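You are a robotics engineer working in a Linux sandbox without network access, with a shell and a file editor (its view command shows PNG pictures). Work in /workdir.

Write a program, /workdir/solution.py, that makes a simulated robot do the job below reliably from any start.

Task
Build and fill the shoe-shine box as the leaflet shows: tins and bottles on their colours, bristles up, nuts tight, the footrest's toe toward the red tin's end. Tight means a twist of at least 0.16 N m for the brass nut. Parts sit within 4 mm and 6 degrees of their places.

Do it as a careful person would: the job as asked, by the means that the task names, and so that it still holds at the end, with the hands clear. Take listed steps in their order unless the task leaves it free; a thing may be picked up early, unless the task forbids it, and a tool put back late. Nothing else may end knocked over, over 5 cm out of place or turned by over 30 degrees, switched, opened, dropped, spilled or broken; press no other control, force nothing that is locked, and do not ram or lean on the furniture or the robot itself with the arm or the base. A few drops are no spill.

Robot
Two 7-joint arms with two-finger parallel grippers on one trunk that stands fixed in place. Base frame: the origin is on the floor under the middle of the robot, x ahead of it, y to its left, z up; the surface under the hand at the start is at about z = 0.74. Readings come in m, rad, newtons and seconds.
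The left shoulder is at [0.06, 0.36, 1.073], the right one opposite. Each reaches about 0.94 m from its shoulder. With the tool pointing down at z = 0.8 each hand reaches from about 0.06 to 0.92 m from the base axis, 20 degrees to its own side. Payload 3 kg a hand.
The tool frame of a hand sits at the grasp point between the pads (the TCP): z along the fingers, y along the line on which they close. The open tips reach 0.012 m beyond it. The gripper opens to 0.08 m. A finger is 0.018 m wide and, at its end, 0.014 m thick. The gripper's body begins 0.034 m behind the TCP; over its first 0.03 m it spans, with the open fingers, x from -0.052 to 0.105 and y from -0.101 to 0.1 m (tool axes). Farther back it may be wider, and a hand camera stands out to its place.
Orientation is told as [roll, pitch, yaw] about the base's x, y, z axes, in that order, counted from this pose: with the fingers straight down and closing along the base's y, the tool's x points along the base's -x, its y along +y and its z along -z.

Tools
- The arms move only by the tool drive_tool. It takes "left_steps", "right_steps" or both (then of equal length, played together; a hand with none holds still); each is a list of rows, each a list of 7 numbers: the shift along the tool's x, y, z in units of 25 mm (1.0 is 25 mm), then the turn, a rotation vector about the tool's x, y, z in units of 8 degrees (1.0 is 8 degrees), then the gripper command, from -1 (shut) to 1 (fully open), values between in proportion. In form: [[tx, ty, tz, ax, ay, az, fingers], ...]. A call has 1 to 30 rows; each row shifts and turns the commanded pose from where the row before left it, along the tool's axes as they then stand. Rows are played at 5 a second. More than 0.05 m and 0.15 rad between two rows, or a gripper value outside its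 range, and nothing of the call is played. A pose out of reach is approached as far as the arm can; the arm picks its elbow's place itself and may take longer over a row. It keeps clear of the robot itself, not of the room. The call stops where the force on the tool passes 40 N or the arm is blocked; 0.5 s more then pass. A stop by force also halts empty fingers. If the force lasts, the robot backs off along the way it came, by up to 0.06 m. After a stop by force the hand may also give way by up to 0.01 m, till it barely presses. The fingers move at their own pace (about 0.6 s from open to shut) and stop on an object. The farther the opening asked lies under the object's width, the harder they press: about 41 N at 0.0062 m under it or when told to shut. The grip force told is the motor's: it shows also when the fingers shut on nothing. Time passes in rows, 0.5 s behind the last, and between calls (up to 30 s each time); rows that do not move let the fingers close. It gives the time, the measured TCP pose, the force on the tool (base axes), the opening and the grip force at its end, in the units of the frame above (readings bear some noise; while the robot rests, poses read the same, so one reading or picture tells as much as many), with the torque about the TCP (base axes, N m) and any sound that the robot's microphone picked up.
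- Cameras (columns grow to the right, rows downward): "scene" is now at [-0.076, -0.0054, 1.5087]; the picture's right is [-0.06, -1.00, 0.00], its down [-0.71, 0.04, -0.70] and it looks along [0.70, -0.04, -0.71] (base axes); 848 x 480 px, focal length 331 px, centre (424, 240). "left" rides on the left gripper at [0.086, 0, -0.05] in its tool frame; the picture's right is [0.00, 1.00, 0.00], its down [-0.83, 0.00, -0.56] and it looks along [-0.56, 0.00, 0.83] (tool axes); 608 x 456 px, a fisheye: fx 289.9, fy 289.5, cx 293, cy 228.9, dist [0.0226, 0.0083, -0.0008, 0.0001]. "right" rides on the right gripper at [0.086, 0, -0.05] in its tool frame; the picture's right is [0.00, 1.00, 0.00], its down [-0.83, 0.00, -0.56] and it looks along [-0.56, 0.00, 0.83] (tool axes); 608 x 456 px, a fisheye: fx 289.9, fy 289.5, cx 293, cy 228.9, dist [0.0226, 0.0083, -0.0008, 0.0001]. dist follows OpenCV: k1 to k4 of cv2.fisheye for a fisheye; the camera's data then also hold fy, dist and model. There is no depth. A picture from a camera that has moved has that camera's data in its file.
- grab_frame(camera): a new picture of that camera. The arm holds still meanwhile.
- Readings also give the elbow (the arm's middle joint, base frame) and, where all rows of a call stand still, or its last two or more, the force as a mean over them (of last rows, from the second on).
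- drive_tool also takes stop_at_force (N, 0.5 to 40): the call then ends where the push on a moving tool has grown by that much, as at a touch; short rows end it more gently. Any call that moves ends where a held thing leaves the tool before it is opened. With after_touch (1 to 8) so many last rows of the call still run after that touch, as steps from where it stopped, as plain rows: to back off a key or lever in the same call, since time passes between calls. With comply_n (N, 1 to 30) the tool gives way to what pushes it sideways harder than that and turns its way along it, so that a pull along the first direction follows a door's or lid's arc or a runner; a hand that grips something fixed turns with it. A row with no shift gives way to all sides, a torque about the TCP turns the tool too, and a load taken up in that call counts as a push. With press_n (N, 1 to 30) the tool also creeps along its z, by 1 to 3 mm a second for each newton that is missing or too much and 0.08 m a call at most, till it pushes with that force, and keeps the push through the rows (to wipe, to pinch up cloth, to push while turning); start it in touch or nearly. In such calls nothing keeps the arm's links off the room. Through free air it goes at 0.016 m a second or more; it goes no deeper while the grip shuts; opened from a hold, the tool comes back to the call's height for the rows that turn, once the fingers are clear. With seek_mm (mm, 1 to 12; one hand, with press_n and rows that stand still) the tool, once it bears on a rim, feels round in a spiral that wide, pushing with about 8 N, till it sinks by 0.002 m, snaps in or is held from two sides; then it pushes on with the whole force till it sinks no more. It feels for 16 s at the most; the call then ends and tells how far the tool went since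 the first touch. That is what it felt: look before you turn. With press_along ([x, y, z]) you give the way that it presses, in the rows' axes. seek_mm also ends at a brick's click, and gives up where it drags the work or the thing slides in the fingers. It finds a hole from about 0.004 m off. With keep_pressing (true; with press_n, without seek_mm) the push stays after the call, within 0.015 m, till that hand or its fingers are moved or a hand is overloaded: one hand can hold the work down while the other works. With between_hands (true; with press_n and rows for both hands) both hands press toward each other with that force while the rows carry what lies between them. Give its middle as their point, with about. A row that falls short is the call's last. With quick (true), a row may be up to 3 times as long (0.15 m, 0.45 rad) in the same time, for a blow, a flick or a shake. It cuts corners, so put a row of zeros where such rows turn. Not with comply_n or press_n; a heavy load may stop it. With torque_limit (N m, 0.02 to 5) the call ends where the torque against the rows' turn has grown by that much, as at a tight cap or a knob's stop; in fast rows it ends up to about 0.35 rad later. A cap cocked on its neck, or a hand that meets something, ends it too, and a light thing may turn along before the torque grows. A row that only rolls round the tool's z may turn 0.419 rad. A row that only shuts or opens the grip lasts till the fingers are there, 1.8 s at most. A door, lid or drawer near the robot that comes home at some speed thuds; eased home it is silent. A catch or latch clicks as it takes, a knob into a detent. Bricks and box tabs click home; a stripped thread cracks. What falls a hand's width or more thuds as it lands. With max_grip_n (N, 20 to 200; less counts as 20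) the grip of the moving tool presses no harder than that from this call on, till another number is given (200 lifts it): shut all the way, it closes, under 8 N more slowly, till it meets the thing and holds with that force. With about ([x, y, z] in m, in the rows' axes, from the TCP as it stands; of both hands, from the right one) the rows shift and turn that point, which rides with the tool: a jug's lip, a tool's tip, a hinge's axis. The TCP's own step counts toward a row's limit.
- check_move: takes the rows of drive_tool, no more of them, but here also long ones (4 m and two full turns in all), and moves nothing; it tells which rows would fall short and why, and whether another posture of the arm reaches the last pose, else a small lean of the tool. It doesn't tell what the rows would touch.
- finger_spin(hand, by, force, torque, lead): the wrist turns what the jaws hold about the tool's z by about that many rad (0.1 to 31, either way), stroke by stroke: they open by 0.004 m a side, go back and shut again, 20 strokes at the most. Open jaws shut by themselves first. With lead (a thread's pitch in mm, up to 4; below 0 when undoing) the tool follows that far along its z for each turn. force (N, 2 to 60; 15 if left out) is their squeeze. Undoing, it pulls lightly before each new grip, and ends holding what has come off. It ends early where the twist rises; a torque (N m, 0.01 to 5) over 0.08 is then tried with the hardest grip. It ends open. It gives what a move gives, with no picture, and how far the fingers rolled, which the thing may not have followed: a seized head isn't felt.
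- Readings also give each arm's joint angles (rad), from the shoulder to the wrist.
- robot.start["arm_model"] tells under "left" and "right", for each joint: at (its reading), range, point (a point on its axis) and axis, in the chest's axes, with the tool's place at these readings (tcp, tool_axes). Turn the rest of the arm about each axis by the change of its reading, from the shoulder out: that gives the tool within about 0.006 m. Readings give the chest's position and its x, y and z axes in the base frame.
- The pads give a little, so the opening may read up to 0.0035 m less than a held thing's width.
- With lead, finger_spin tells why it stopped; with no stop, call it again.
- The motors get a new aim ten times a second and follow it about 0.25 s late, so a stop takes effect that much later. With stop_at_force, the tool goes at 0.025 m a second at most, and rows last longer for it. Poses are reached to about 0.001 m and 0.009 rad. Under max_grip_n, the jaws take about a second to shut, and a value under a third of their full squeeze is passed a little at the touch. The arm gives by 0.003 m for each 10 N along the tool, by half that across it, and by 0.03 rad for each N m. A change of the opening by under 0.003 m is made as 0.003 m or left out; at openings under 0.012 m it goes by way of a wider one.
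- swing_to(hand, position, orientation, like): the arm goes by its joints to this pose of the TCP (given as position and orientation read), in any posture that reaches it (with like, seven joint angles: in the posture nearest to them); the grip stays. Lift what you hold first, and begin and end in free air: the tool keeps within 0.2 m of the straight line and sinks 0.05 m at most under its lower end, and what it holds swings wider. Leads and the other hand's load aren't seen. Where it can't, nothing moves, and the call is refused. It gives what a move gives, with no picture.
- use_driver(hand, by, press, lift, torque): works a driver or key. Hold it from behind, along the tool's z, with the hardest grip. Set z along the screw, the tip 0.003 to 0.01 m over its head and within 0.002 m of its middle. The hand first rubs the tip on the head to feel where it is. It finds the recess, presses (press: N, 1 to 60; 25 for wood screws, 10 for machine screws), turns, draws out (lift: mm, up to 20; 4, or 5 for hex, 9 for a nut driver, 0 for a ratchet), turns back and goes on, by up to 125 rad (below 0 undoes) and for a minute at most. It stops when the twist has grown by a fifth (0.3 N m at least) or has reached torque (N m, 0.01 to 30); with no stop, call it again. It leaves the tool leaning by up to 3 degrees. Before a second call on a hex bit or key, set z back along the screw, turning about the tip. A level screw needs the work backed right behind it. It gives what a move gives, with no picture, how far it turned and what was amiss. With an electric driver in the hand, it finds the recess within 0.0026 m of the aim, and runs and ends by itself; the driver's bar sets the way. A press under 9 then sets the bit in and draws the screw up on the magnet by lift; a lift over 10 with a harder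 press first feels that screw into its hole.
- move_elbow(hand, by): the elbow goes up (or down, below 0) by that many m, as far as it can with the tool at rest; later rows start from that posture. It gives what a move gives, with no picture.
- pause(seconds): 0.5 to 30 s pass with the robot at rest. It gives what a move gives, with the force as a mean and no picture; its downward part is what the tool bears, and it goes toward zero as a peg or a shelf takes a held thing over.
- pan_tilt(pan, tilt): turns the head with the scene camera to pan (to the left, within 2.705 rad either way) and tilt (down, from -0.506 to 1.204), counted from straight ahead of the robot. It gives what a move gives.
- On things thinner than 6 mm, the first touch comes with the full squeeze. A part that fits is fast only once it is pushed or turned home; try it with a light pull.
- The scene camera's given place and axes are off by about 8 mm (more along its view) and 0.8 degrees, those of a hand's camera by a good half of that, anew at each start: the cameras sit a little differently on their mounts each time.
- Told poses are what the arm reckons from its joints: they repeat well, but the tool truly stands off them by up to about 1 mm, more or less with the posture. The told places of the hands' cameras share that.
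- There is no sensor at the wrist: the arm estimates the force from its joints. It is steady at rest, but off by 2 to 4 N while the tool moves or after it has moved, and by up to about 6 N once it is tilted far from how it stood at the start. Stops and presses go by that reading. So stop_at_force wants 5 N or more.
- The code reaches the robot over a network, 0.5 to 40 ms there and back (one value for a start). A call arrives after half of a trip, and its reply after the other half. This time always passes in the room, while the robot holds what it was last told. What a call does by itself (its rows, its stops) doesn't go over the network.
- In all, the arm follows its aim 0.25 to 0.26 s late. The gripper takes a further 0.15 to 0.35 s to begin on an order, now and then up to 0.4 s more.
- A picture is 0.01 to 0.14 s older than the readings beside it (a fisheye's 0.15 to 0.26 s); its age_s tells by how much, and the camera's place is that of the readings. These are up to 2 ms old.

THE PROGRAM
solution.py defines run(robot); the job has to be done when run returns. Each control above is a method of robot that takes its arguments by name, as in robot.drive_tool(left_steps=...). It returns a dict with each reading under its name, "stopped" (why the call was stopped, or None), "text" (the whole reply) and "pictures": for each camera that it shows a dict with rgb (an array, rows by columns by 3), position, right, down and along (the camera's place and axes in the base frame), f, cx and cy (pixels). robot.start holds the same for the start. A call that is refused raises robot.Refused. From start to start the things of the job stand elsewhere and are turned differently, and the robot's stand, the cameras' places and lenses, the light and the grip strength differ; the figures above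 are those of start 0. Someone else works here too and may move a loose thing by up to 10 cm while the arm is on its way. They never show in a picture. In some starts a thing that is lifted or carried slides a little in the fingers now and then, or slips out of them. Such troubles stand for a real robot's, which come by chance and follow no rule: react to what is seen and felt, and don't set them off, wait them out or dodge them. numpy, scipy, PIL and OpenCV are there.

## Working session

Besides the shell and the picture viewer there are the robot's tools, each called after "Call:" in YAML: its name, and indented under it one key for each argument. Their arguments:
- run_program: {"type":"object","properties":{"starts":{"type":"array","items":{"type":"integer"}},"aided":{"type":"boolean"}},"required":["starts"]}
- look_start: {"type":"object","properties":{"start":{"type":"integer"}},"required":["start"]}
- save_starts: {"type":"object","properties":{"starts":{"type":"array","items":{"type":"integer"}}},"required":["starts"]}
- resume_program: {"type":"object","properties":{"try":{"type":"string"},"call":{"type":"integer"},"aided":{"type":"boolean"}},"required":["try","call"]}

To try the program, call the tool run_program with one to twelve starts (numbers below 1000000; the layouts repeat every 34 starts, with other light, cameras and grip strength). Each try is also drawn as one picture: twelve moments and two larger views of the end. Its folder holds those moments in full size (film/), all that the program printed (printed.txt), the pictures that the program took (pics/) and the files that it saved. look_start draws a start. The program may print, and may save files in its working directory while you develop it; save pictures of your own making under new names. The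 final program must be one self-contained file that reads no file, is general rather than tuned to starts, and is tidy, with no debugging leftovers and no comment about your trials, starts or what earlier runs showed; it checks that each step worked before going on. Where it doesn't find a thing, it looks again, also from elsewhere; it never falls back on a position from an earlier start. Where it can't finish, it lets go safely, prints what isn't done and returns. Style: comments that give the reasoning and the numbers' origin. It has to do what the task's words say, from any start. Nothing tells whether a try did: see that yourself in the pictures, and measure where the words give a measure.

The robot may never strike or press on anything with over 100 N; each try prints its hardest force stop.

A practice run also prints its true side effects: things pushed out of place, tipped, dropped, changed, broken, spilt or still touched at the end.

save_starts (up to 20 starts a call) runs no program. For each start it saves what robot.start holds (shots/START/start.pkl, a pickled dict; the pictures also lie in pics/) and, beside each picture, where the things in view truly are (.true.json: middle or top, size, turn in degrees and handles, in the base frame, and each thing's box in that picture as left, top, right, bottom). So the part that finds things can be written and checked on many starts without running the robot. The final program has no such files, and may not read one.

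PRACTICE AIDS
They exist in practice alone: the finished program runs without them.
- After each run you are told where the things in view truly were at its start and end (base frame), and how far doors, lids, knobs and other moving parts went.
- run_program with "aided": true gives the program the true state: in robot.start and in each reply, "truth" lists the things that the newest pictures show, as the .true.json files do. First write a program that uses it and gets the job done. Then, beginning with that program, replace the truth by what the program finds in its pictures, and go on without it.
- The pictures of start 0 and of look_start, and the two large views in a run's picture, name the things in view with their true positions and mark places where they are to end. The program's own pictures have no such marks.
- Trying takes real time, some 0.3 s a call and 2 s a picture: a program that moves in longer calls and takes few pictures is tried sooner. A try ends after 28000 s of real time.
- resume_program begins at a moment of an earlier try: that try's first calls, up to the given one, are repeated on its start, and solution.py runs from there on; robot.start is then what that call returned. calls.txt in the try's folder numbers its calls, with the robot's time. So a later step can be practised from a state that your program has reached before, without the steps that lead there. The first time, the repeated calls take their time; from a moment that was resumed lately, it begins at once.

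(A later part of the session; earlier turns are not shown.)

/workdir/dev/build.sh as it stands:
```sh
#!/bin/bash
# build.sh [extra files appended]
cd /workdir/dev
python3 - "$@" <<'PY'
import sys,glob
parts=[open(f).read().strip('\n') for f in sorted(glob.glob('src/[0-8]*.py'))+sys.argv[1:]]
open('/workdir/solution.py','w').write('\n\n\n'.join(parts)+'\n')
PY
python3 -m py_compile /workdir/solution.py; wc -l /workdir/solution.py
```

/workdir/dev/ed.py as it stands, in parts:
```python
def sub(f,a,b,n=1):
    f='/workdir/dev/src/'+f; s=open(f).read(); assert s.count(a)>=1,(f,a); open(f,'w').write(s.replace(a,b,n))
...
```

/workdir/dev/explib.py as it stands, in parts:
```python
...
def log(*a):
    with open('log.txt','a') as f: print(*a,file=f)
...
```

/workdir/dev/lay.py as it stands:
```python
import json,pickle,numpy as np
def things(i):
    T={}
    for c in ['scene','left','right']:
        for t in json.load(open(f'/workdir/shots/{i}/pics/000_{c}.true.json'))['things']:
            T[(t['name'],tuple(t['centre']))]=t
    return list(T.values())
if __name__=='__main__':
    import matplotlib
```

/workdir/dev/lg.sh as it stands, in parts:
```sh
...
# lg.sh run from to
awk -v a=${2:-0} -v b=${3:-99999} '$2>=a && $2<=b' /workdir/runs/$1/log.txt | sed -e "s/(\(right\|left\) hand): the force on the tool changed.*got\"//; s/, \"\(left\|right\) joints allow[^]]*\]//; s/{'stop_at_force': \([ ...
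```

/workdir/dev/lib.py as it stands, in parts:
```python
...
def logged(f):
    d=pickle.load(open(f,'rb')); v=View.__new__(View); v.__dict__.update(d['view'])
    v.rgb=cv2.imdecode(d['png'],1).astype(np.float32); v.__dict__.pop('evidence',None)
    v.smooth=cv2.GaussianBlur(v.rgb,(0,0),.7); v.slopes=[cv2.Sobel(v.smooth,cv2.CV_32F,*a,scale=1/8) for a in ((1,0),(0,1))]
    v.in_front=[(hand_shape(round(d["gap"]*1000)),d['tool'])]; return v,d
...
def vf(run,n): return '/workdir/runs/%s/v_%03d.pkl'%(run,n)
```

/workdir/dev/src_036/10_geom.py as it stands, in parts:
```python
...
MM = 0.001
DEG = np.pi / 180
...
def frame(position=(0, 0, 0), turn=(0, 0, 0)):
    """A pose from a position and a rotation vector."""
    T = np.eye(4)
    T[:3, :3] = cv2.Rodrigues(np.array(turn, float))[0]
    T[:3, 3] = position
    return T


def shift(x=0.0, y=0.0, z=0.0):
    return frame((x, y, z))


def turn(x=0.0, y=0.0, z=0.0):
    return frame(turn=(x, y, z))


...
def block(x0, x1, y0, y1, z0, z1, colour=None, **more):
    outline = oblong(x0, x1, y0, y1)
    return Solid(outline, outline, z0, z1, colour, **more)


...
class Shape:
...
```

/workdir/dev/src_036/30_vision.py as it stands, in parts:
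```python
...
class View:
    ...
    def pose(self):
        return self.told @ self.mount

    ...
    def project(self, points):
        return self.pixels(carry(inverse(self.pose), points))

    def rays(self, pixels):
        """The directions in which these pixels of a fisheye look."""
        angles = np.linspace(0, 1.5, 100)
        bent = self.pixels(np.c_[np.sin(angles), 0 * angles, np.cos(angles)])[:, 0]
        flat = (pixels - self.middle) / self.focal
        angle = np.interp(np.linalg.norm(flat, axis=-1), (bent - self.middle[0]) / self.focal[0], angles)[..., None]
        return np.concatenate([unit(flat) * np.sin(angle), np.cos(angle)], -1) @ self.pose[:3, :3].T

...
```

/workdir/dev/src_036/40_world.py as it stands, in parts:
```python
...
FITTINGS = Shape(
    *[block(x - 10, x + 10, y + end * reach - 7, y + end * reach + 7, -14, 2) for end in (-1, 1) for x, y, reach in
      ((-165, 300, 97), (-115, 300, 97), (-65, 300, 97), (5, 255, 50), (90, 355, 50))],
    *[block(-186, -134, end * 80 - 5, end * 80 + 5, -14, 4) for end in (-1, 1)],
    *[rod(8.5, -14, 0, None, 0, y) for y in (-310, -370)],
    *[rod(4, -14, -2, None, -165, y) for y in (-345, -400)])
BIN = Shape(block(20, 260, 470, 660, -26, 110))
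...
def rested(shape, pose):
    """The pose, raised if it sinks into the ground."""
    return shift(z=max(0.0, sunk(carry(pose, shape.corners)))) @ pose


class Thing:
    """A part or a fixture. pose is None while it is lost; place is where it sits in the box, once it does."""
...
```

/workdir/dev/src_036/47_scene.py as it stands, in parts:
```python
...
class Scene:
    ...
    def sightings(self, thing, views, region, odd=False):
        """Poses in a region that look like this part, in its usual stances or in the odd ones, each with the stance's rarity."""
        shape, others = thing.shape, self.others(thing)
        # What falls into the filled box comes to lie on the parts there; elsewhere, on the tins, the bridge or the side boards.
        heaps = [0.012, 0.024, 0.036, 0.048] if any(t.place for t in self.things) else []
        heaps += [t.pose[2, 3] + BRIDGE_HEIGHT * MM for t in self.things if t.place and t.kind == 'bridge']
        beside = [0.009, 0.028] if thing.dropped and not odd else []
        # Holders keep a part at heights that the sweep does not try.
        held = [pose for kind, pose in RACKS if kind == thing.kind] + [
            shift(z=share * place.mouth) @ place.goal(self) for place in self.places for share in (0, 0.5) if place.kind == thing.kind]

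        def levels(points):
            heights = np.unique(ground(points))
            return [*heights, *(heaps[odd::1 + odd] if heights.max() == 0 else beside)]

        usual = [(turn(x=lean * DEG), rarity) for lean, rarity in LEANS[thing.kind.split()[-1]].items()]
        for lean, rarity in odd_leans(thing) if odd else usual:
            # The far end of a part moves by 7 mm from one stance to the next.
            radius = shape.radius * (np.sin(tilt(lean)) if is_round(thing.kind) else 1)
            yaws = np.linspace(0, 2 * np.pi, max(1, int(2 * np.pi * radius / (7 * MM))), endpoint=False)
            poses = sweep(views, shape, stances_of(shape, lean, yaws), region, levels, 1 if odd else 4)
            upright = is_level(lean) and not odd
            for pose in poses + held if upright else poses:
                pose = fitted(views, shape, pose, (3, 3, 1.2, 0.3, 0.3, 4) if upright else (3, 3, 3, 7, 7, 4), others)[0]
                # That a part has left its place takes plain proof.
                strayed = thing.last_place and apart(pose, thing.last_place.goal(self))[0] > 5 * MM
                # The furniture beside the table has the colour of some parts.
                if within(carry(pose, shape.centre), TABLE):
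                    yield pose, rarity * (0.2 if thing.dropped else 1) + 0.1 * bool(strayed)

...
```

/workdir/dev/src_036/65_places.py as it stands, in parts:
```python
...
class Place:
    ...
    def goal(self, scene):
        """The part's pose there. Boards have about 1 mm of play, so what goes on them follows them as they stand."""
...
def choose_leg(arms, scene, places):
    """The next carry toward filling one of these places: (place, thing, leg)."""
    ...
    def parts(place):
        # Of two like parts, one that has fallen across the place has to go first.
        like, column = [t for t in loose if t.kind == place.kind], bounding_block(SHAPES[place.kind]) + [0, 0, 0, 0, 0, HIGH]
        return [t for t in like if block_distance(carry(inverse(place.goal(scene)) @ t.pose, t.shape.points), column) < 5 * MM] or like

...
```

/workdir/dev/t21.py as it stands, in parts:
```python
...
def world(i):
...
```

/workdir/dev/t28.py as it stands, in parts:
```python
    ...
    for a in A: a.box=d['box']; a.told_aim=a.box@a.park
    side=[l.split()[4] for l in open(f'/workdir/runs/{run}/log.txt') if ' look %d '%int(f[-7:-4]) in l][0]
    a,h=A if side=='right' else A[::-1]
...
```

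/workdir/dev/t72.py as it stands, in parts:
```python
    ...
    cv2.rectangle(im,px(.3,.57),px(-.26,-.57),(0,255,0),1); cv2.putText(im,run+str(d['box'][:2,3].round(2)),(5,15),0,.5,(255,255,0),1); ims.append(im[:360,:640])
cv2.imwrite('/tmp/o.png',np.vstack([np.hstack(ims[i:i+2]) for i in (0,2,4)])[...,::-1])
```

```bash
cd /workdir/dev; grep -n "dauber\|F8\|stop_at_force': 8" ../runs/036_start172/log.txt | grep -v "^.*hunt" | sed -e "s/{'stopped': \"stopped in/F/; s/(right hand): the force.*got\"//; s/, \"right joints allow[^]]*\]//; s/  */ /g" | cut -c1-170 | head -60
```

```text
20: 41 74.5 found dauber [-199.4 -458.7 -14.3] t93.2 y-2.7 0.64 
107: 168 347.3 refit dauber 0.73 d[-0. -0.7 0.2] a0.8 
109: 168 347.3 carry dauber right c3.4 g[-8.5 0. 42. ] l-45 via [-130. -355. -14.] t0.0 y105.0
111: 172 359.1 refit dauber 0.70 d[ 1. -0.7 0.5] a1.8 
125: 192 398.2 found dauber [-178. -518.6 -14.2] t93.8 y-3.7 0.71 
132: 202 423.1 refit dauber 0.69 d[0.4 0.1 0.1] a0.7 
133: 202 423.1 carry dauber right c3.5 g[-8.5 0. 42. ] l-45 via [-130. -355. -14.] t0.0 y105.0
135: 205 433.5 refit dauber 0.67 d[ 0.9 -1.3 0.8] a2.8 
136: 207 437.6 * drive_tool {'stop_at_force': 8} F row 9 } [2.1, 5.7, -3.3] 0.0255
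137: 207 437.6 TROUBLE carry the fingers met something on their way to the dauber
146: 221 465.6 found dauber [-177.4 -519.1 -14.3] t93.0 y-4.0 0.64 
158: 241 517.1 refit dauber 0.67 d[ 0. 0.5 -0.1] a0.6 
159: 241 517.1 carry dauber right c5.3 g[-8.5 0. 56. ] l-45 via [-130. -220. -14.] t0.0 y105.0
161: 244 527.1 refit dauber 0.68 d[1. 0.1 0.4] a1.6 
162: 246 531.2 * drive_tool {'stop_at_force': 8} F row 9 } [1.3, 8.1, 0.5] 0.0253
163: 246 531.2 TROUBLE carry the fingers met something on their way to the dauber
172: 260 559.0 found dauber [-177.3 -518.9 -14.3] t93.1 y-4.0 0.65 
184: 280 610.9 refit dauber 0.70 d[-0.2 0.2 -0. ] a0.2 
185: 280 610.9 carry dauber right c7.8 g[-8.5 0. 42. ] l-45 via [-130. -355. -14.] t0.0 y105.0
187: 283 621.7 refit dauber 0.69 d[ 0.9 -1.1 1.1] a2.6 
188: 285 626.0 * drive_tool {'stop_at_force': 8} F row 9 } [0.3, 6.3, 1.0] 0.0249
189: 285 626.0 TROUBLE carry the fingers met something on their way to the dauber
198: 299 653.7 found dauber [-177.6 -518.9 -14.2] t93.5 y-3.7 0.66 
205: 308 679.1 refit dauber 0.68 d[-0.3 0.3 0.1] a0.4 
211: 318 701.9 carry dauber right c9.5 g[-8.5 0. 56. ] l-45 via [-130. -220. -14.] t0.0 y105.0
214: 323 718.4 refit dauber 0.65 d[ 1.2 -0.9 1.5] a4.5 
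215: 325 721.8 * drive_tool {'stop_at_force': 8} F row 5 } [2.7, 6.1, -2.5] 0.0251
216: 325 721.8 TROUBLE carry the fingers met something on their way to the dauber
225: 339 749.6 found dauber [-177.3 -519. -14.3] t93.1 y-4.4 0.66 
238: 358 803.1 refit dauber 0.69 d[0. 0.3 0. ] a0.0 
245: 368 826.1 carry dauber right c11.9 g[-8.5 0. 42. ] l-45 via [-130. -355. -14.] t0.0 y105.0
247: 372 841.5 refit dauber 0.65 d[ 0.7 -1. 1.1] a0.2 
248: 374 845.5 * drive_tool {'stop_at_force': 8} F row 8 } [1.5, 7.6, -1.5] 0.0249
249: 374 845.5 TROUBLE carry the fingers met something on their way to the dauber
258: 388 873.3 found dauber [-177.3 -518.7 -14.3] t93.2 y-4.4 0.66 
271: 408 928.0 refit dauber 0.70 d[ 0.1 0.1 -0.1] a0.4 
272: 408 928.0 carry dauber right c14.0 g[-8.5 0. 56. ] l-45 via [ -85. -280. -14.] t0.0 y90.0
274: 411 939.1 refit dauber 0.68 d[ 1. -0.2 0.7] a2.5 
275: 415 945.9 * drive_tool {'stop_at_force': 8} F row 9 } [2.1, 6.9, 0.1] 0.0253
276: 415 945.9 TROUBLE carry the fingers met something on their way to the dauber
285: 429 973.5 found dauber [-177.3 -518.7 -14.3] t93.2 y-4.2 0.66 
297: 449 1027.4 refit dauber 0.70 d[-0.1 0.2 -0.1] a0.2 
298: 449 1027.4 carry dauber right c16.1 g[-8.5 0. 42. ] l-45 via [-130. -355. -14.] t0.0 y105.0
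300: 452 1038.8 refit dauber 0.68 d[ 0.9 -1.4 1.3] a4.5 
307: 465 1068.6 hold dauber 2 0.39 [-1. -0.6 1.3] [ 0.5 -0.2 -0.3] before after 
315: 477 1085.4 refit dauber 0.79 d[ 0.1 -0.7 -0.1] a0.1 
316: 477 1085.4 carry dauber right c0.7 g[-0. 0. 42.] l-20 place
318: 482 1100.3 refit dauber 0.74 d[-0.3 -1. 0. ] a0.1 
320: 486 1107.7 set_down right [42.9 -0.6 -0.5] t0.1 y43.3 P:dauber
326: 492 1123.1 hold dauber 2 0.51 [-1.3 -0.1 0.4] [ 0.1 -0. -0. ] before after 
334: 507 1142.7 refit dauber P 0.65 d[-0.2 0.6 -0.7] a0.1 
623: 954 2285.6 END [('dauber', 31), ('nut', 2)] []
```

```bash
cd /workdir/dev; export OMP_NUM_THREADS=1 OPENBLAS_NUM_THREADS=1; grep "look" ../runs/036_start172/log.txt | awk '$2>380 && $2<470 {print $2,$4,$5}' | tr '\n' ';'
cat > t73.py <<'E'
from lib import *
import re
run='036_start172'
ns=[int(l.split()[3]) for l in open(f'/workdir/runs/{run}/log.txt') if ' look ' in l and 380<float(l.split()[1])<435]
ims=[]
for n in ns[:8]:
    v,d=logged(vf(run,n)); im=np.ascontiguousarray(v.rgb.astype(np.uint8)); cv2.putText(im,str(n),(5,25),0,1,(255,255,0),2); ims.append(im); print(n,v.pose[:3,3],d['tool'][:3,3],d['tool'][:3,2])
while len(ims)<9: ims.append(ims[0]*0)
cv2.imwrite('/tmp/o.png',np.vstack([np.hstack(ims[i:i+3]) for i in (0,3,6)])[...,::-1])
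E
python3 t73.py
```

```text
384.1 37 right;389.7 38 right;398.2 39 right;409.5 40 right;414.9 41 right;423.1 42 right;433.5 43 right;451.6 44 right;457.0 45 right;465.6 46 right;37 [-0.209 -0.503  0.269] [-0.175 -0.448  0.198] [-0.131 -0.227 -0.965]
38 [-0.328 -0.411  0.224] [-0.25  -0.459  0.195] [ 0.222 -0.13  -0.966]
39 [-0.046 -0.502  0.222] [-0.108 -0.443  0.176] [-0.431 -0.247 -0.868]
40 [-0.19  -0.551  0.174] [-0.133 -0.52   0.103] [-0.225 -0.132 -0.965]
41 [-0.112 -0.623  0.145] [-0.161 -0.546  0.113] [-0.224  0.129 -0.966]
42 [-0.186 -0.438  0.139] [-0.13  -0.503  0.095] [-0.254 -0.435 -0.864]
43 [-0.18  -0.586  0.124] [-0.185 -0.602  0.029] [ 0.058  0.742 -0.668]
```

View /tmp/o.png

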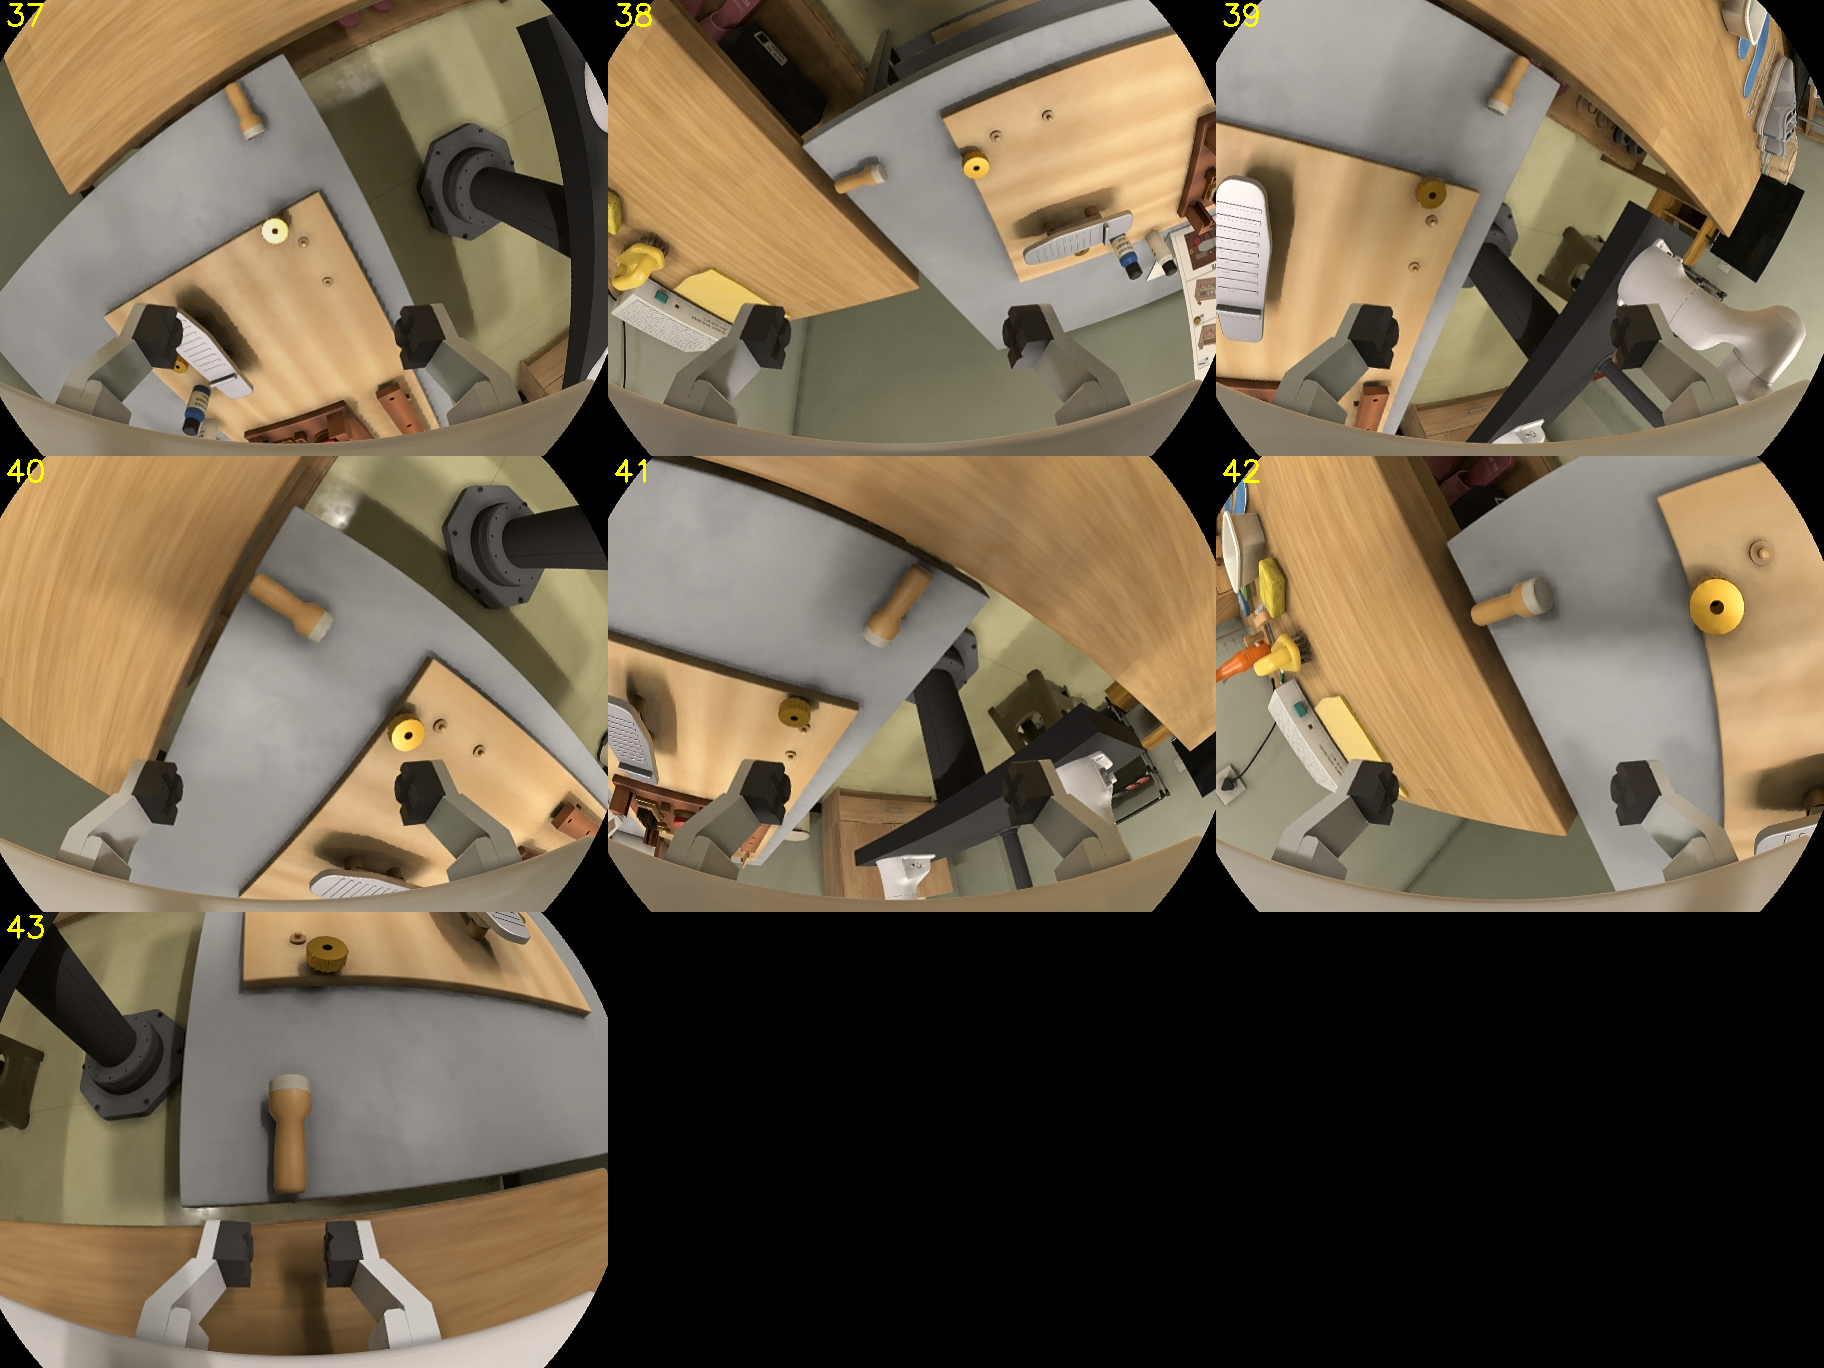

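```bash
cd /workdir/dev; export OMP_NUM_THREADS=1 OPENBLAS_NUM_THREADS=1
cat > t74.py <<'E'
from lib import *
run='036_start172'
V={n:logged(vf(run,n))[0] for n in range(37,44)}
def tri(obs):
    r=least_squares(lambda p:np.concatenate([V[n].project(p)-uv for n,uv in obs.items()]),[0,-.58,0.]); return r.x*1000,abs(r.fun).max().round(1)
print('desk far corner',tri({37:(72,195),38:(310,287),42:(349,377)}))
print('table corner',tri({37:(284,55),38:(196,147),40:(299,50),41:(380,139),42:(232,86),43:(182,295)}))
print('desk near corner?',V[39].rays(np.array([519.,233])))
for z in(-26,-10,0,10,20):
    out=[]
    for n,uv in((41,(380,122)),(41,(200,32)),(43,(300,309)),(43,(20,309)),(37,(160,110)),(40,(222,130))):
        e=V[n].pose[:3,3]; d=V[n].rays(np.array(uv,float)); out.append((e+d*(z*MM-e[2])/d[2])[1]*1000)
    print(z,np.round(out))
E
python3 t74.py; grep -n "BIN\|fixtures" src/*.py | cut -c1-170; grep -n "def spread" -B2 -A8 src/10_geom.py; grep -n "class Shape" -A45 src/10_geom.py
```

```text
desk far corner (array([  38.028, -588.088,   -4.863]), np.float64(1.2))
table corner (array([-242.113, -579.29 ,  -31.55 ]), np.float64(4.8))
desk near corner? [-0.983 -0.088 -0.16 ]
-26 [-592. -591. -592. -591. -600. -594.]
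-10 [-595. -594. -591. -591. -594. -591.]
0 [-597. -596. -591. -590. -591. -589.]
10 [-599. -597. -590. -590. -588. -587.]
20 [-601. -599. -590. -590. -585. -585.]
src/40_world.py:22:BIN = Shape(block(20, 260, 470, 660, -26, 110))
src/47_scene.py:62:        self.fixtures = [self.base, self.leaflet, Thing('fittings', np.eye(4), FITTINGS), Thing('bin', np.eye(4), BIN)]
src/47_scene.py:69:        return Obstacles([t for t in self.fixtures + self.things if t not in without], self.failures)
src/47_scene.py:196:        for other in self.fixtures + self.things:
81-
82-
83:def spread(a, b, step):
84-    """Evenly spaced points between a and b, without the ends."""
85-    n = max(1, int(round(np.linalg.norm(b - a) / step)))
86-    return a + (b - a) * ((np.arange(n) + 0.5) / n)[:, None]
87-
88-
89-class Solid:
90-    """A convex body between two level outlines (mm, anticlockwise).
91-
173:class Shape:
174-    def __init__(self, *solids):
175-        self.solids = solids
176-        self.bodies = [s for s in solids if s.hiding]
177-        self.edges = np.vstack([s.edges for s in solids])
178-        self.corners = np.vstack([s.corners for s in solids])
179-        self.low, self.high = self.corners.min(0), self.corners.max(0)
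180-        self.centre = (self.low + self.high) / 2
181-        self.radius = np.linalg.norm(self.corners - self.centre, axis=1).max()
182-        skin = np.vstack([s.skin for s in solids])
183-        colours = np.concatenate([[s.colour or ''] * len(s.skin) for s in solids])
184-        outside = self.depth(skin[:, :3] + 0.3 * MM * skin[:, 3:]) < 0
185-        self.skin, self.colours = skin[outside], colours[outside]
186-        self.points = np.vstack([self.skin[:, :3], self.corners])
187-
188-    def depth(self, points):
189-        return np.max([s.depth(points) for s in self.bodies] + [np.full(points.shape[:-1], -1.0)], 0)
190-
191-    def hides(self, points, eye, grow):
192-        hidden = np.zeros(len(points), bool)
193-        sight = points - eye
194-        for solid in self.bodies:
195-            # Only lines of sight that pass the solid's bounding ball need the full test.
196-            centre = solid.corners.mean(0)
197-            reach = np.linalg.norm(solid.corners - centre, axis=1).max() + 2 * abs(grow)
198-            share = np.clip(sight @ (centre - eye) / np.sum(sight * sight, 1), 0, 1)
199-            close = ~hidden & (np.linalg.norm(eye + share[:, None] * sight - centre, axis=1) < reach)
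200-            if close.any():
201-                hidden[close] = solid.hides(points[close], eye, grow)
202-        return hidden
203-
204-    def outline(self, eye):
205-        """The edge points that the eye sees: places, directions, and which lie on a silhouette."""
206-        e = self.edges
207-        sight = unit(eye - e[:, :3])
208-        one, other = np.sum(e[:, 6:9] * sight, 1), np.sum(e[:, 9:12] * sight, 1)
209-        silhouette = (one > 0) != (other > 0)
210-        chosen = np.flatnonzero(silhouette | ((e[:, 12] > 0) & (one > 0) & (other > 0)))
211-        # Where a solid merges into the next, a line of sight just past its rim meets that one: no edge shows.
212-        aside = unit(np.cross(e[chosen, 3:6], sight[chosen]))
213-        aside *= np.sign(np.sum(aside * (e[chosen, 6:9] + e[chosen, 9:12]), 1))[:, None]
214-        chosen = chosen[(e[chosen, 12] > 0) | (self.depth(e[chosen, :3] + 0.3 * MM * aside - 1.5 * MM * sight[chosen]) < 0)]
215-        chosen = chosen[~self.hides(e[chosen, :3] + 0.6 * MM * sight[chosen], eye, -0.1 * MM)]
216-        return e[chosen, :3], e[chosen, 3:6], silhouette[chosen]
217-
218-    def faces(self, eye):
```

```bash
cd /workdir/dev; export OMP_NUM_THREADS=1 OPENBLAS_NUM_THREADS=1; cat > /tmp/e.py <<'E'
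import sys; sys.path.insert(0,'/workdir/dev')
from ed import *
sub('40_world.py',"""BIN = Shape(block(20, 260, 470, 660, -26, 110))
""","""# A bin stands on the table's left end. The desk to its right is some 20 mm higher, and in the way of a leaning hand.
FURNITURE = [Shape(block(20, 260, 470, 660, -26, 110)), Shape(block(-350, 45, -720, -585, -26, 0))]
""")
sub('47_scene.py',"""        self.fixtures = [self.base, self.leaflet, Thing('fittings', np.eye(4), FITTINGS), Thing('bin', np.eye(4), BIN)]
""","""        self.fixtures = [self.base, self.leaflet, Thing('fittings', np.eye(4), FITTINGS)]
        self.fixtures += [Thing('furniture', np.eye(4), shape) for shape in FURNITURE]
""")
sub('47_scene.py',"# The furniture beside the table has the colour of some parts.","# The desk beside the table has the colour of some parts.")
E
python3 /tmp/e.py; cat t21.py; grep -n "def plan_carry" -B75 -A75 src/60_plan.py | sed -n 1,175p | cut -c1-200
```

```text
from lib import *
from lay import things
class FR: start={'left_position':[0,0,0],'left_orientation':[0,0,0],'right_position':[0,0,0],'right_orientation':[0,0,0],'left_finger_gap':.03,'right_finger_gap':.03}
Arm.elbow=property(lambda a:a.balls(a.pose)[-1])
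def world(i):
    tr=things(i); c=[t for t in tr if t['name']=='bridge board'][0]['centre']; B=shift(c[0]+.16,c[1],.767)
    A=[Arm(FR,s) for s in ('right','left')]
    for a in A: a.box=B
    A[0].other,A[1].other=A[::-1]
    sc=Scene(); sc.leaflet.pose=shift(.165,0.03,-.026)
    f=glob.glob(f'/workdir/dev/s_*start{i}.pkl')
    if f:
        P,sc.leaflet.pose=pickle.load(open(f[0],'rb'))
        for t,(k,T) in zip(sc.things,P): t.pose=rested(t.shape,T)
        return A,sc,B
    for t in tr:
        k=NAMES[t['name']]; c=carry(inverse(B),t['centre'])+(0,0,.001)
        if any(w.kind==k and w.pose is not None and np.linalg.norm(w.centre-c)<.006 for w in sc.things): continue
        w=[w for w in sc.things if w.kind==k and w.pose is None][0]
        R=turn(z=t['yaw']*DEG)
        if t['tilt']>80: R=turn(y=t['tilt']*DEG) if c[0]>.1 else turn(x=t['tilt']*DEG)
        w.pose=frame(c)@R@frame(-w.shape.centre)
        if t['tilt']>80: sc.leaflet.pose=shift(.18,0.08,-.026)
    return A,sc,B
if __name__=='__main__':
  for i in map(int,sys.argv[1:]):
    A,sc,B=world(i); t=time.time(); out=[]; worst=0
    for step in leaflet_steps():
        while P:=[p for p in step if not p.filler(sc)]:
            t1=time.time(); place,th,L=choose_leg(A,sc,P); worst=max(worst,time.time()-t1)
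            if not L or len(out)>12: out.append(f'{place.kind}: NONE!!!'); th=[w for w in sc.things if w.kind==place.kind and not w.place][0]; th.pose=place.goal(sc); th.place=place; continue
            g=L.grasp.pose
            if L.cost>3.5 or not L.place or tilt(th.pose)>.2: out.append(f"{th.kind}:{L.arm.side[0]} {L.cost:.1f} t{tilt(th.pose)/DEG:.0f} g{(g[:3,3]*1000).round().astype(int).tolist()} l{np.arccos(-g[2,2])/DEG:.0f} b{L.arm.posture(L.start@g)[2]/DEG:.0f},{L.arm.posture(L.goal@g)[2]/DEG:.0f}"+('' if L.place else f' via{(L.goal[:2,3]*1000).round()} t{tilt(L.goal)/DEG:.0f}'))
            a=L.arm; a.told_aim=a.box@shift(z=.03)@L.start@g; a.load,a.hold,a.opening=th,inverse(g),0
            a.reading={**a.reading,a.side+'_joint angles':[0]*6+[a.sign*a.posture(a.aim)[1]]}
            route(a,sc.obstacles(th),shift(z=(place.mouth if L.place else RACK_MOUTH)+HOVER)@L.goal@g)
            th.pose=L.goal; th.place=L.place
    print(i,B[:2,3],'%.0fs max %.0f'%(time.time()-t,worst),' | '.join(out),flush=True)
229-
230-def swept_hand(width):
231-    """The room that a hand needs to come along its fingers, open, and to shut on this width."""
232-    shut, open_ = padded_hand(width), padded_hand(width + 2 * SPARE)
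233-    return np.where(np.arange(6) % 2, np.maximum(shut, open_), np.minimum(shut, open_)) - [0, 0, 0, 0, CLEAR_OFF, 0]
234-
235-
236-def meeting(giver, obstacles, give, take):
237-    """The easiest pose in the air for a thing on which two hands have these poses, and its cost.
238-
239-    The hands come each from its own side, over the work board's middle, and as low as there is room for them.
240-    """
241-    line = unit(take[:3, 2] - give[:3, 2]) * giver.sign
242-    aside = unit(np.cross(line, np.eye(3)[abs(line).argmin()]))
243-    axes = frame((give[:3, 3] + take[:3, 3]) / 2)
244-    axes[:3, :3] = np.stack([aside, line, np.cross(aside, line)], 1)
245-    hand = padded_hand(FULL_OPENING)
246-    for height in (0.16, 0.2, 0.24, 0.28):
247-        poses = shift(-0.1, 0, height) @ MEETING_TURNS @ inverse(axes)
248-        efforts = sum(arm.effort(poses @ grasp @ shift(z=-back), 95 * DEG) / 4
249-                      for arm, grasp in ((giver, give), (giver.other, take)) for back in (0, CLEAR_OFF))
250-        for k in np.argsort(efforts)[:3]:
251-            if np.isfinite(efforts[k]) and all(obstacles.clearance(poses[k] @ grasp @ shift(z=-back), hand, 30 * MM) >= 30 * MM
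252-                                               for grasp in (give, take) for back in (0, CLEAR_OFF)):
253-                return efforts[k], poses[k]
254-    return np.inf, None
255-
256-
257-def plan_hand_over(start, goal, symmetries, limit=np.inf):
258-    """The cheapest carry under limit from one station to another with a change of hands on the way, or None."""
259-    pairs = [(first[0] + second[0], giver, first, second) for giver in start.arms
260-             for first, second in itertools.product(start.cheapest(giver, 20), goal.cheapest(giver.other, 200))]
261-    best = None
262-    for cost, giver, (_, give, taken), (_, take, set_down) in sorted(pairs, key=lambda pair: pair[0]):
263-        if cost + 1.5 > limit:
264-            break
265-        hands = swept_hand(give.width), swept_hand(take.width)
266-        room, like = max([(blocks_apart(*hands, inverse(give.pose) @ like @ take.pose), like) for like in symmetries], key=lambda way: way[0])
267-        # The two arms disagree by up to 2 mm, and more room is better in case the thing slides.
268-        cost += 2 * max(1 - room / (12 * MM), 0) ** 2
269-        if room > 2 * MM and cost + 1.5 < limit:
270-            effort, pose = meeting(giver, start.obstacles, give.pose, like @ take.pose)
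271-            if cost + effort < limit:
272-                limit = cost + effort
273-                best = Leg(limit, giver, give, taken, pose)
274-                best.then = Leg(0, giver.other, take, pose @ like, set_down)
275-    return best
276-
277-
278-def holders(obstacles, thing):
279-    """The poses of a thing in those of its racks or sockets that are free."""
280-    poses = [SOCKETS, SOCKETS @ turn(z=np.pi)] if thing.kind == 'footrest' else [pose for kind, pose in RACKS if kind == thing.kind]
281-    above_holder = bounding_block(thing.shape) + [0, 0, 0, 0, 20 * MM, 0]
282-    return [pose for pose in poses if obstacles.clearance(pose, above_holder, standing=True) > 2 * MM]
283-
284-
285-def free_spots(obstacles, thing, goal, lean=np.eye(4)):
286-    """Poses on the work board at which a thing can wait, upright or turned by lean, which points its top toward the robot or a side."""
287-    lying = not is_level(lean)
288-    yaws = (0, 40, -40, 80, -80) if lying else [0] if is_round(thing.kind) else (0, 45, 90, 135)
289-    stances = stances_of(thing.shape, lean, np.multiply(yaws, DEG))
290-    cells = level_grid(shift(z=BOARD_Z), (-0.175, 0.11), (-0.4, 0.41), 15 * MM).reshape(-1, 3)
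291-    cells = cells[ground(cells) == BOARD_Z]
292-    # Best are places on the way, near the robot and far from other things: there the hands have the most choice.
293-    room = cKDTree(obstacles.points[obstacles.points[:, 2] > BOARD_Z + 13 * MM, :2]).query(cells[:, :2])[0]
294-    cost = np.linalg.norm(cells - thing.centre, axis=1) + np.linalg.norm(cells - goal[:3, 3], axis=1)
295-    poses, chosen = [], []
296-    for cell in cells[np.argsort(cost + 2 * cells[:, 0] - (2 + 5 * lying) * np.minimum(room, 0.1))]:
297-        if len(poses) < 10 + 15 * lying and all(np.linalg.norm(cell - other) > 45 * MM for other in chosen):
298-            free = [frame(cell) @ stance for stance in stances
299-                    if obstacles.clearance(frame(cell) @ stance, bounding_block(thing.shape), 16 * MM, standing=True) > 15 * MM]
300-            poses, chosen = poses + free, chosen + [cell] * bool(free)
301-    return poses
302-
303-
304:def plan_carry(arms, obstacles, thing, place, goal):
305-    """The first leg of the cheapest way to bring a thing to its place, or None.
306-
307-    If no one grasp suits both ends, the thing is stood up on the way, and a lying one that is hard
308-    to reach is first laid nearer. Each further leg counts as much as a quite awkward grasp. What
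309-    no one hand can turn the right way up is handed from one to the other.
310-    """
311-    kind, extra = thing.kind, 4
312-    on_its_side = abs(thing.pose[2, 2]) < 0.5
313-    grasps, laid = GRASPS[kind], turn(y=-(94 if kind == 'dauber' else 90) * DEG)
314-    start = Station(arms, obstacles, alike(kind, thing.pose), grasps, rocking=kind == 'brush')
315-    # A nut is run down in the grip that brought it, unless it lay on its side and so is held aslant.
316-    end = Station(arms, obstacles, alike(kind, goal), grasps, place.mouth + HOVER, RELEASE, square=kind == 'nut' and not on_its_side)
317-    # Stations from which the place can be reached, each with the cost of the legs that follow.
318-    onward = [(0, end)]
319-    best, total = plan_leg(start, end), np.inf
320-    if best:
321-        best.place, total = place, best.cost
322-
323-    @functools.cache
324-    def stations(lying):
325-        poses = holders(obstacles, thing) or free_spots(obstacles, thing, goal, laid if lying else np.eye(4))
326-        return [Station(arms, obstacles, alike(kind, pose), grasps) for pose in poses]
327-
328-    for lying in (False, True, True) if is_tall(kind) or (kind == 'nut' and on_its_side) else (False,):
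329-        if total < extra + 3 or (lying and best):
330-            break
331-        reached = []
332-        for station in stations(lying):
333-            rest = total - extra
334-            for cost, target in sorted(onward, key=lambda way: way[0])[:5]:
335-                leg = plan_leg(station, target, rest - cost)
336-                rest = cost + leg.cost if leg else rest
337-            if rest < total - extra:
338-                reached.append((rest + extra, station))
339-                if leg := plan_leg(start, station, total - extra - rest):
340-                    best, total = leg, leg.cost + extra + rest
341-        onward = reached if lying else onward + reached
342-    if not best and tilt(thing.pose) > 30 * DEG:
343-        start = Station(arms, obstacles, alike(kind, thing.pose), grasps + TURNING_GRASPS[kind])
344-        for rest, station in [(0, end)] + [(extra, station) for station in stations(False)[:4]]:
345-            if leg := plan_hand_over(start, station, SYMMETRIES[kind], total - rest):
346-                best, total, leg.then.place = leg, leg.cost + rest, place if station is end else None
347-    return best
348-
349-
350-def plan_aside(arms, obstacles, thing, suits=lambda pose: False):
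351-    """A carry that takes a thing well away from where it is, or None.
352-
353-    It is stood up if it can be. Else it is left as it lies, and that if possible at a pose which suits the next carry.
354-    """
355-    kind, pose = thing.kind, thing.pose
356-
357-    def leg_to(goals, grasps, turned=functools.partial(alike, kind)):
358-        goals = [goal for goal in goals if np.linalg.norm(carry(goal, thing.shape.centre) - thing.centre) > 60 * MM]
359-        if goals and grasps:
360-            return plan_leg(Station(arms, obstacles, turned(pose), grasps), Station(arms, obstacles, turned(*goals), grasps))
361-        return None
362-
363-    def rough_leg_to(goals):
364-        return leg_to([shift(z=8 * MM) @ goal for goal in goals], rough_grasps_of(thing), lambda *poses: np.array(poses))
365-
366-    if leg := (leg_to(holders(obstacles, thing), GRASPS[kind])
367-               or leg_to(free_spots(obstacles, thing, pose), GRASPS[kind] + STUD_GRASPS * (kind == 'end board'))):
368-        return leg
369-    spots = free_spots(obstacles, thing, pose, turn(z=np.pi - heading(pose[:2, 2])) @ frame(turn=rotation_vector(pose)))
370-    leg = rough_leg_to(spots)
371-    return leg and (rough_leg_to(filter(suits, spots)) or leg)
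372-
373-
374-def plan_drag(arms, obstacles, thing):
375-    """A pull that brings a fallen board out of a gap or a corner, to where it can be taken. Or None.
376-
377-    The tips of the shut fingers, 12 mm beyond the TCP, press on its upper face: a grasp of no width.
378-    """
379-    pose, body = thing.pose, thing.shape.solids[0]
```

```bash
cd /workdir/dev; export OMP_NUM_THREADS=1 OPENBLAS_NUM_THREADS=1
cat > t75.py <<'E'
from t21 import *
def show(th,L):
    if not L: return 'NONE'
    g=L.grasp.pose; T=L.start@g
    return f"{L.arm.side[0]}{L.cost:.0f} z{g[2,3]*1000:.0f} lean{np.arccos(-T[2,2])/DEG:.0f}"+('P' if L.place else 'R' if L.grasp.rough else 'H' if L.then else 'v')
for i in (2,4,27):
    A,sc,B=world(i); print(B[:2,3])
    for step in sc.steps[:1]:
        for p in step: t=[w for w in sc.things if w.kind==p.kind][0]; t.pose=p.goal(sc); t.place=p
    for kind in ('dauber','white bottle'):
        th=[w for w in sc.things if w.kind==kind][0]; keep=th.pose; place=[p for p in sc.places if p.kind==kind]
        for x,y in ((-175,-547),(-20,-530),(100,-490)):
            out=[]
            for yaw in (-90,0,90):
                R=turn(z=yaw*DEG)@turn(y=(94 if kind=='dauber' else 90)*DEG)
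                th.pose=rested(th.shape,shift(x*MM,y*MM,-.05)@R@frame(-th.shape.centre))
                t0=time.time(); _,t,L=choose_leg(A,sc,place); out.append(show(t,L)+('' if t is th or t is None else '('+t.kind+')')+' %.0fs'%(time.time()-t0))
            print(kind,x,y,out,flush=True)
        th.pose=keep
E
(timeout 550 python3 t75.py > /tmp/a.txt 2>&1 &) ; timeout 560 python3 t21.py $(seq 0 33) > /tmp/reg.txt 2>&1; grep -c . /tmp/reg.txt; grep "NONE" /tmp/reg.txt | cut -c1-300; cat /tmp/a.txt
```

```text
34
[0.755 0.01 ]
dauber -175 -547 ['r2 z42 lean1v 2s', 'r2 z42 lean1v 2s', 'r2 z42 lean6v 2s']
dauber -20 -530 ['r2 z42 lean1v 2s', 'r2 z42 lean1v 2s', 'r2 z42 lean6v 2s']
dauber 100 -490 ['r1 z17 lean0v(brush) 9s', 'r5 z34 lean6v 3s', 'r7 z19 lean30R 46s']
white bottle -175 -547 ['r2 z47 lean0v 1s', 'r2 z69 lean0v 1s', 'r2 z47 lean0v 1s']
white bottle -20 -530 ['r2 z33 lean0v 1s', 'r2 z47 lean0v 1s', 'r2 z47 lean0v 1s']
```

```bash
sleep 240; cat /tmp/a.txt
```

```text
[0.755 0.01 ]
dauber -175 -547 ['r2 z42 lean1v 2s', 'r2 z42 lean1v 2s', 'r2 z42 lean6v 2s']
dauber -20 -530 ['r2 z42 lean1v 2s', 'r2 z42 lean1v 2s', 'r2 z42 lean6v 2s']
dauber 100 -490 ['r1 z17 lean0v(brush) 9s', 'r5 z34 lean6v 3s', 'r7 z19 lean30R 46s']
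white bottle -175 -547 ['r2 z47 lean0v 1s', 'r2 z69 lean0v 1s', 'r2 z47 lean0v 1s']
white bottle -20 -530 ['r2 z33 lean0v 1s', 'r2 z47 lean0v 1s', 'r2 z47 lean0v 1s']
white bottle 100 -490 ['r7 z59 lean30R 20s', 'r5 z5 lean0R 20s', 'r7 z15 lean30R 20s']
[ 0.655 -0.14 ]
dauber -175 -547 ['r2 z34 lean6v 2s', 'r3 z42 lean1v 2s', 'r9 z56 lean44v 1s']
dauber -20 -530 ['r2 z34 lean6v 2s', 'r3 z34 lean6v 2s', 'r2 z34 lean6v 2s']
dauber 100 -490 ['r2 z34 lean6v 2s', 'r2 z42 lean1v 2s', 'r2 z42 lean1v 2s']
white bottle -175 -547 ['r3 z47 lean5v 2s', 'r3 z69 lean10v 2s', 'r8 z74 lean35P 0s']
white bottle -20 -530 ['r2 z33 lean10v 2s', 'r6 z74 lean30v 0s', 'r2 z33 lean10v 2s']
white bottle 100 -490 ['r2 z33 lean0v 2s', 'r4 z47 lean0v 2s', 'r2 z33 lean0v 2s']
[ 0.755 -0.09 ]
dauber -175 -547 ['r2 z34 lean1v 2s', 'r3 z34 lean9v 2s', 'r6 z42 lean49v 1s']
dauber -20 -530 ['r2 z42 lean1v 2s', 'r2 z42 lean4v 2s', 'r2 z42 lean1v 2s']
dauber 100 -490 ['r2 z17 lean0v(brush) 9s', 'r3 z7 lean11v 2s', 'r6 z11 lean30R 66s']
white bottle -175 -547 ['r2 z47 lean0v 2s', 'r3 z69 lean10v 2s', 'r6 z74 lean40P 0s']
white bottle -20 -530 ['r2 z69 lean10v 2s', 'r2 z47 lean0v 2s', 'r2 z47 lean0v 2s']
white bottle 100 -490 ['r6 z54 lean30R 51s', 'r4 z14 lean5v 2s', 'r6 z21 lean30R 48s']
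```

```bash
cd /workdir/dev; cp -r src src_037; ./build.sh x3.py
```

```text
2730 /workdir/solution.py
```

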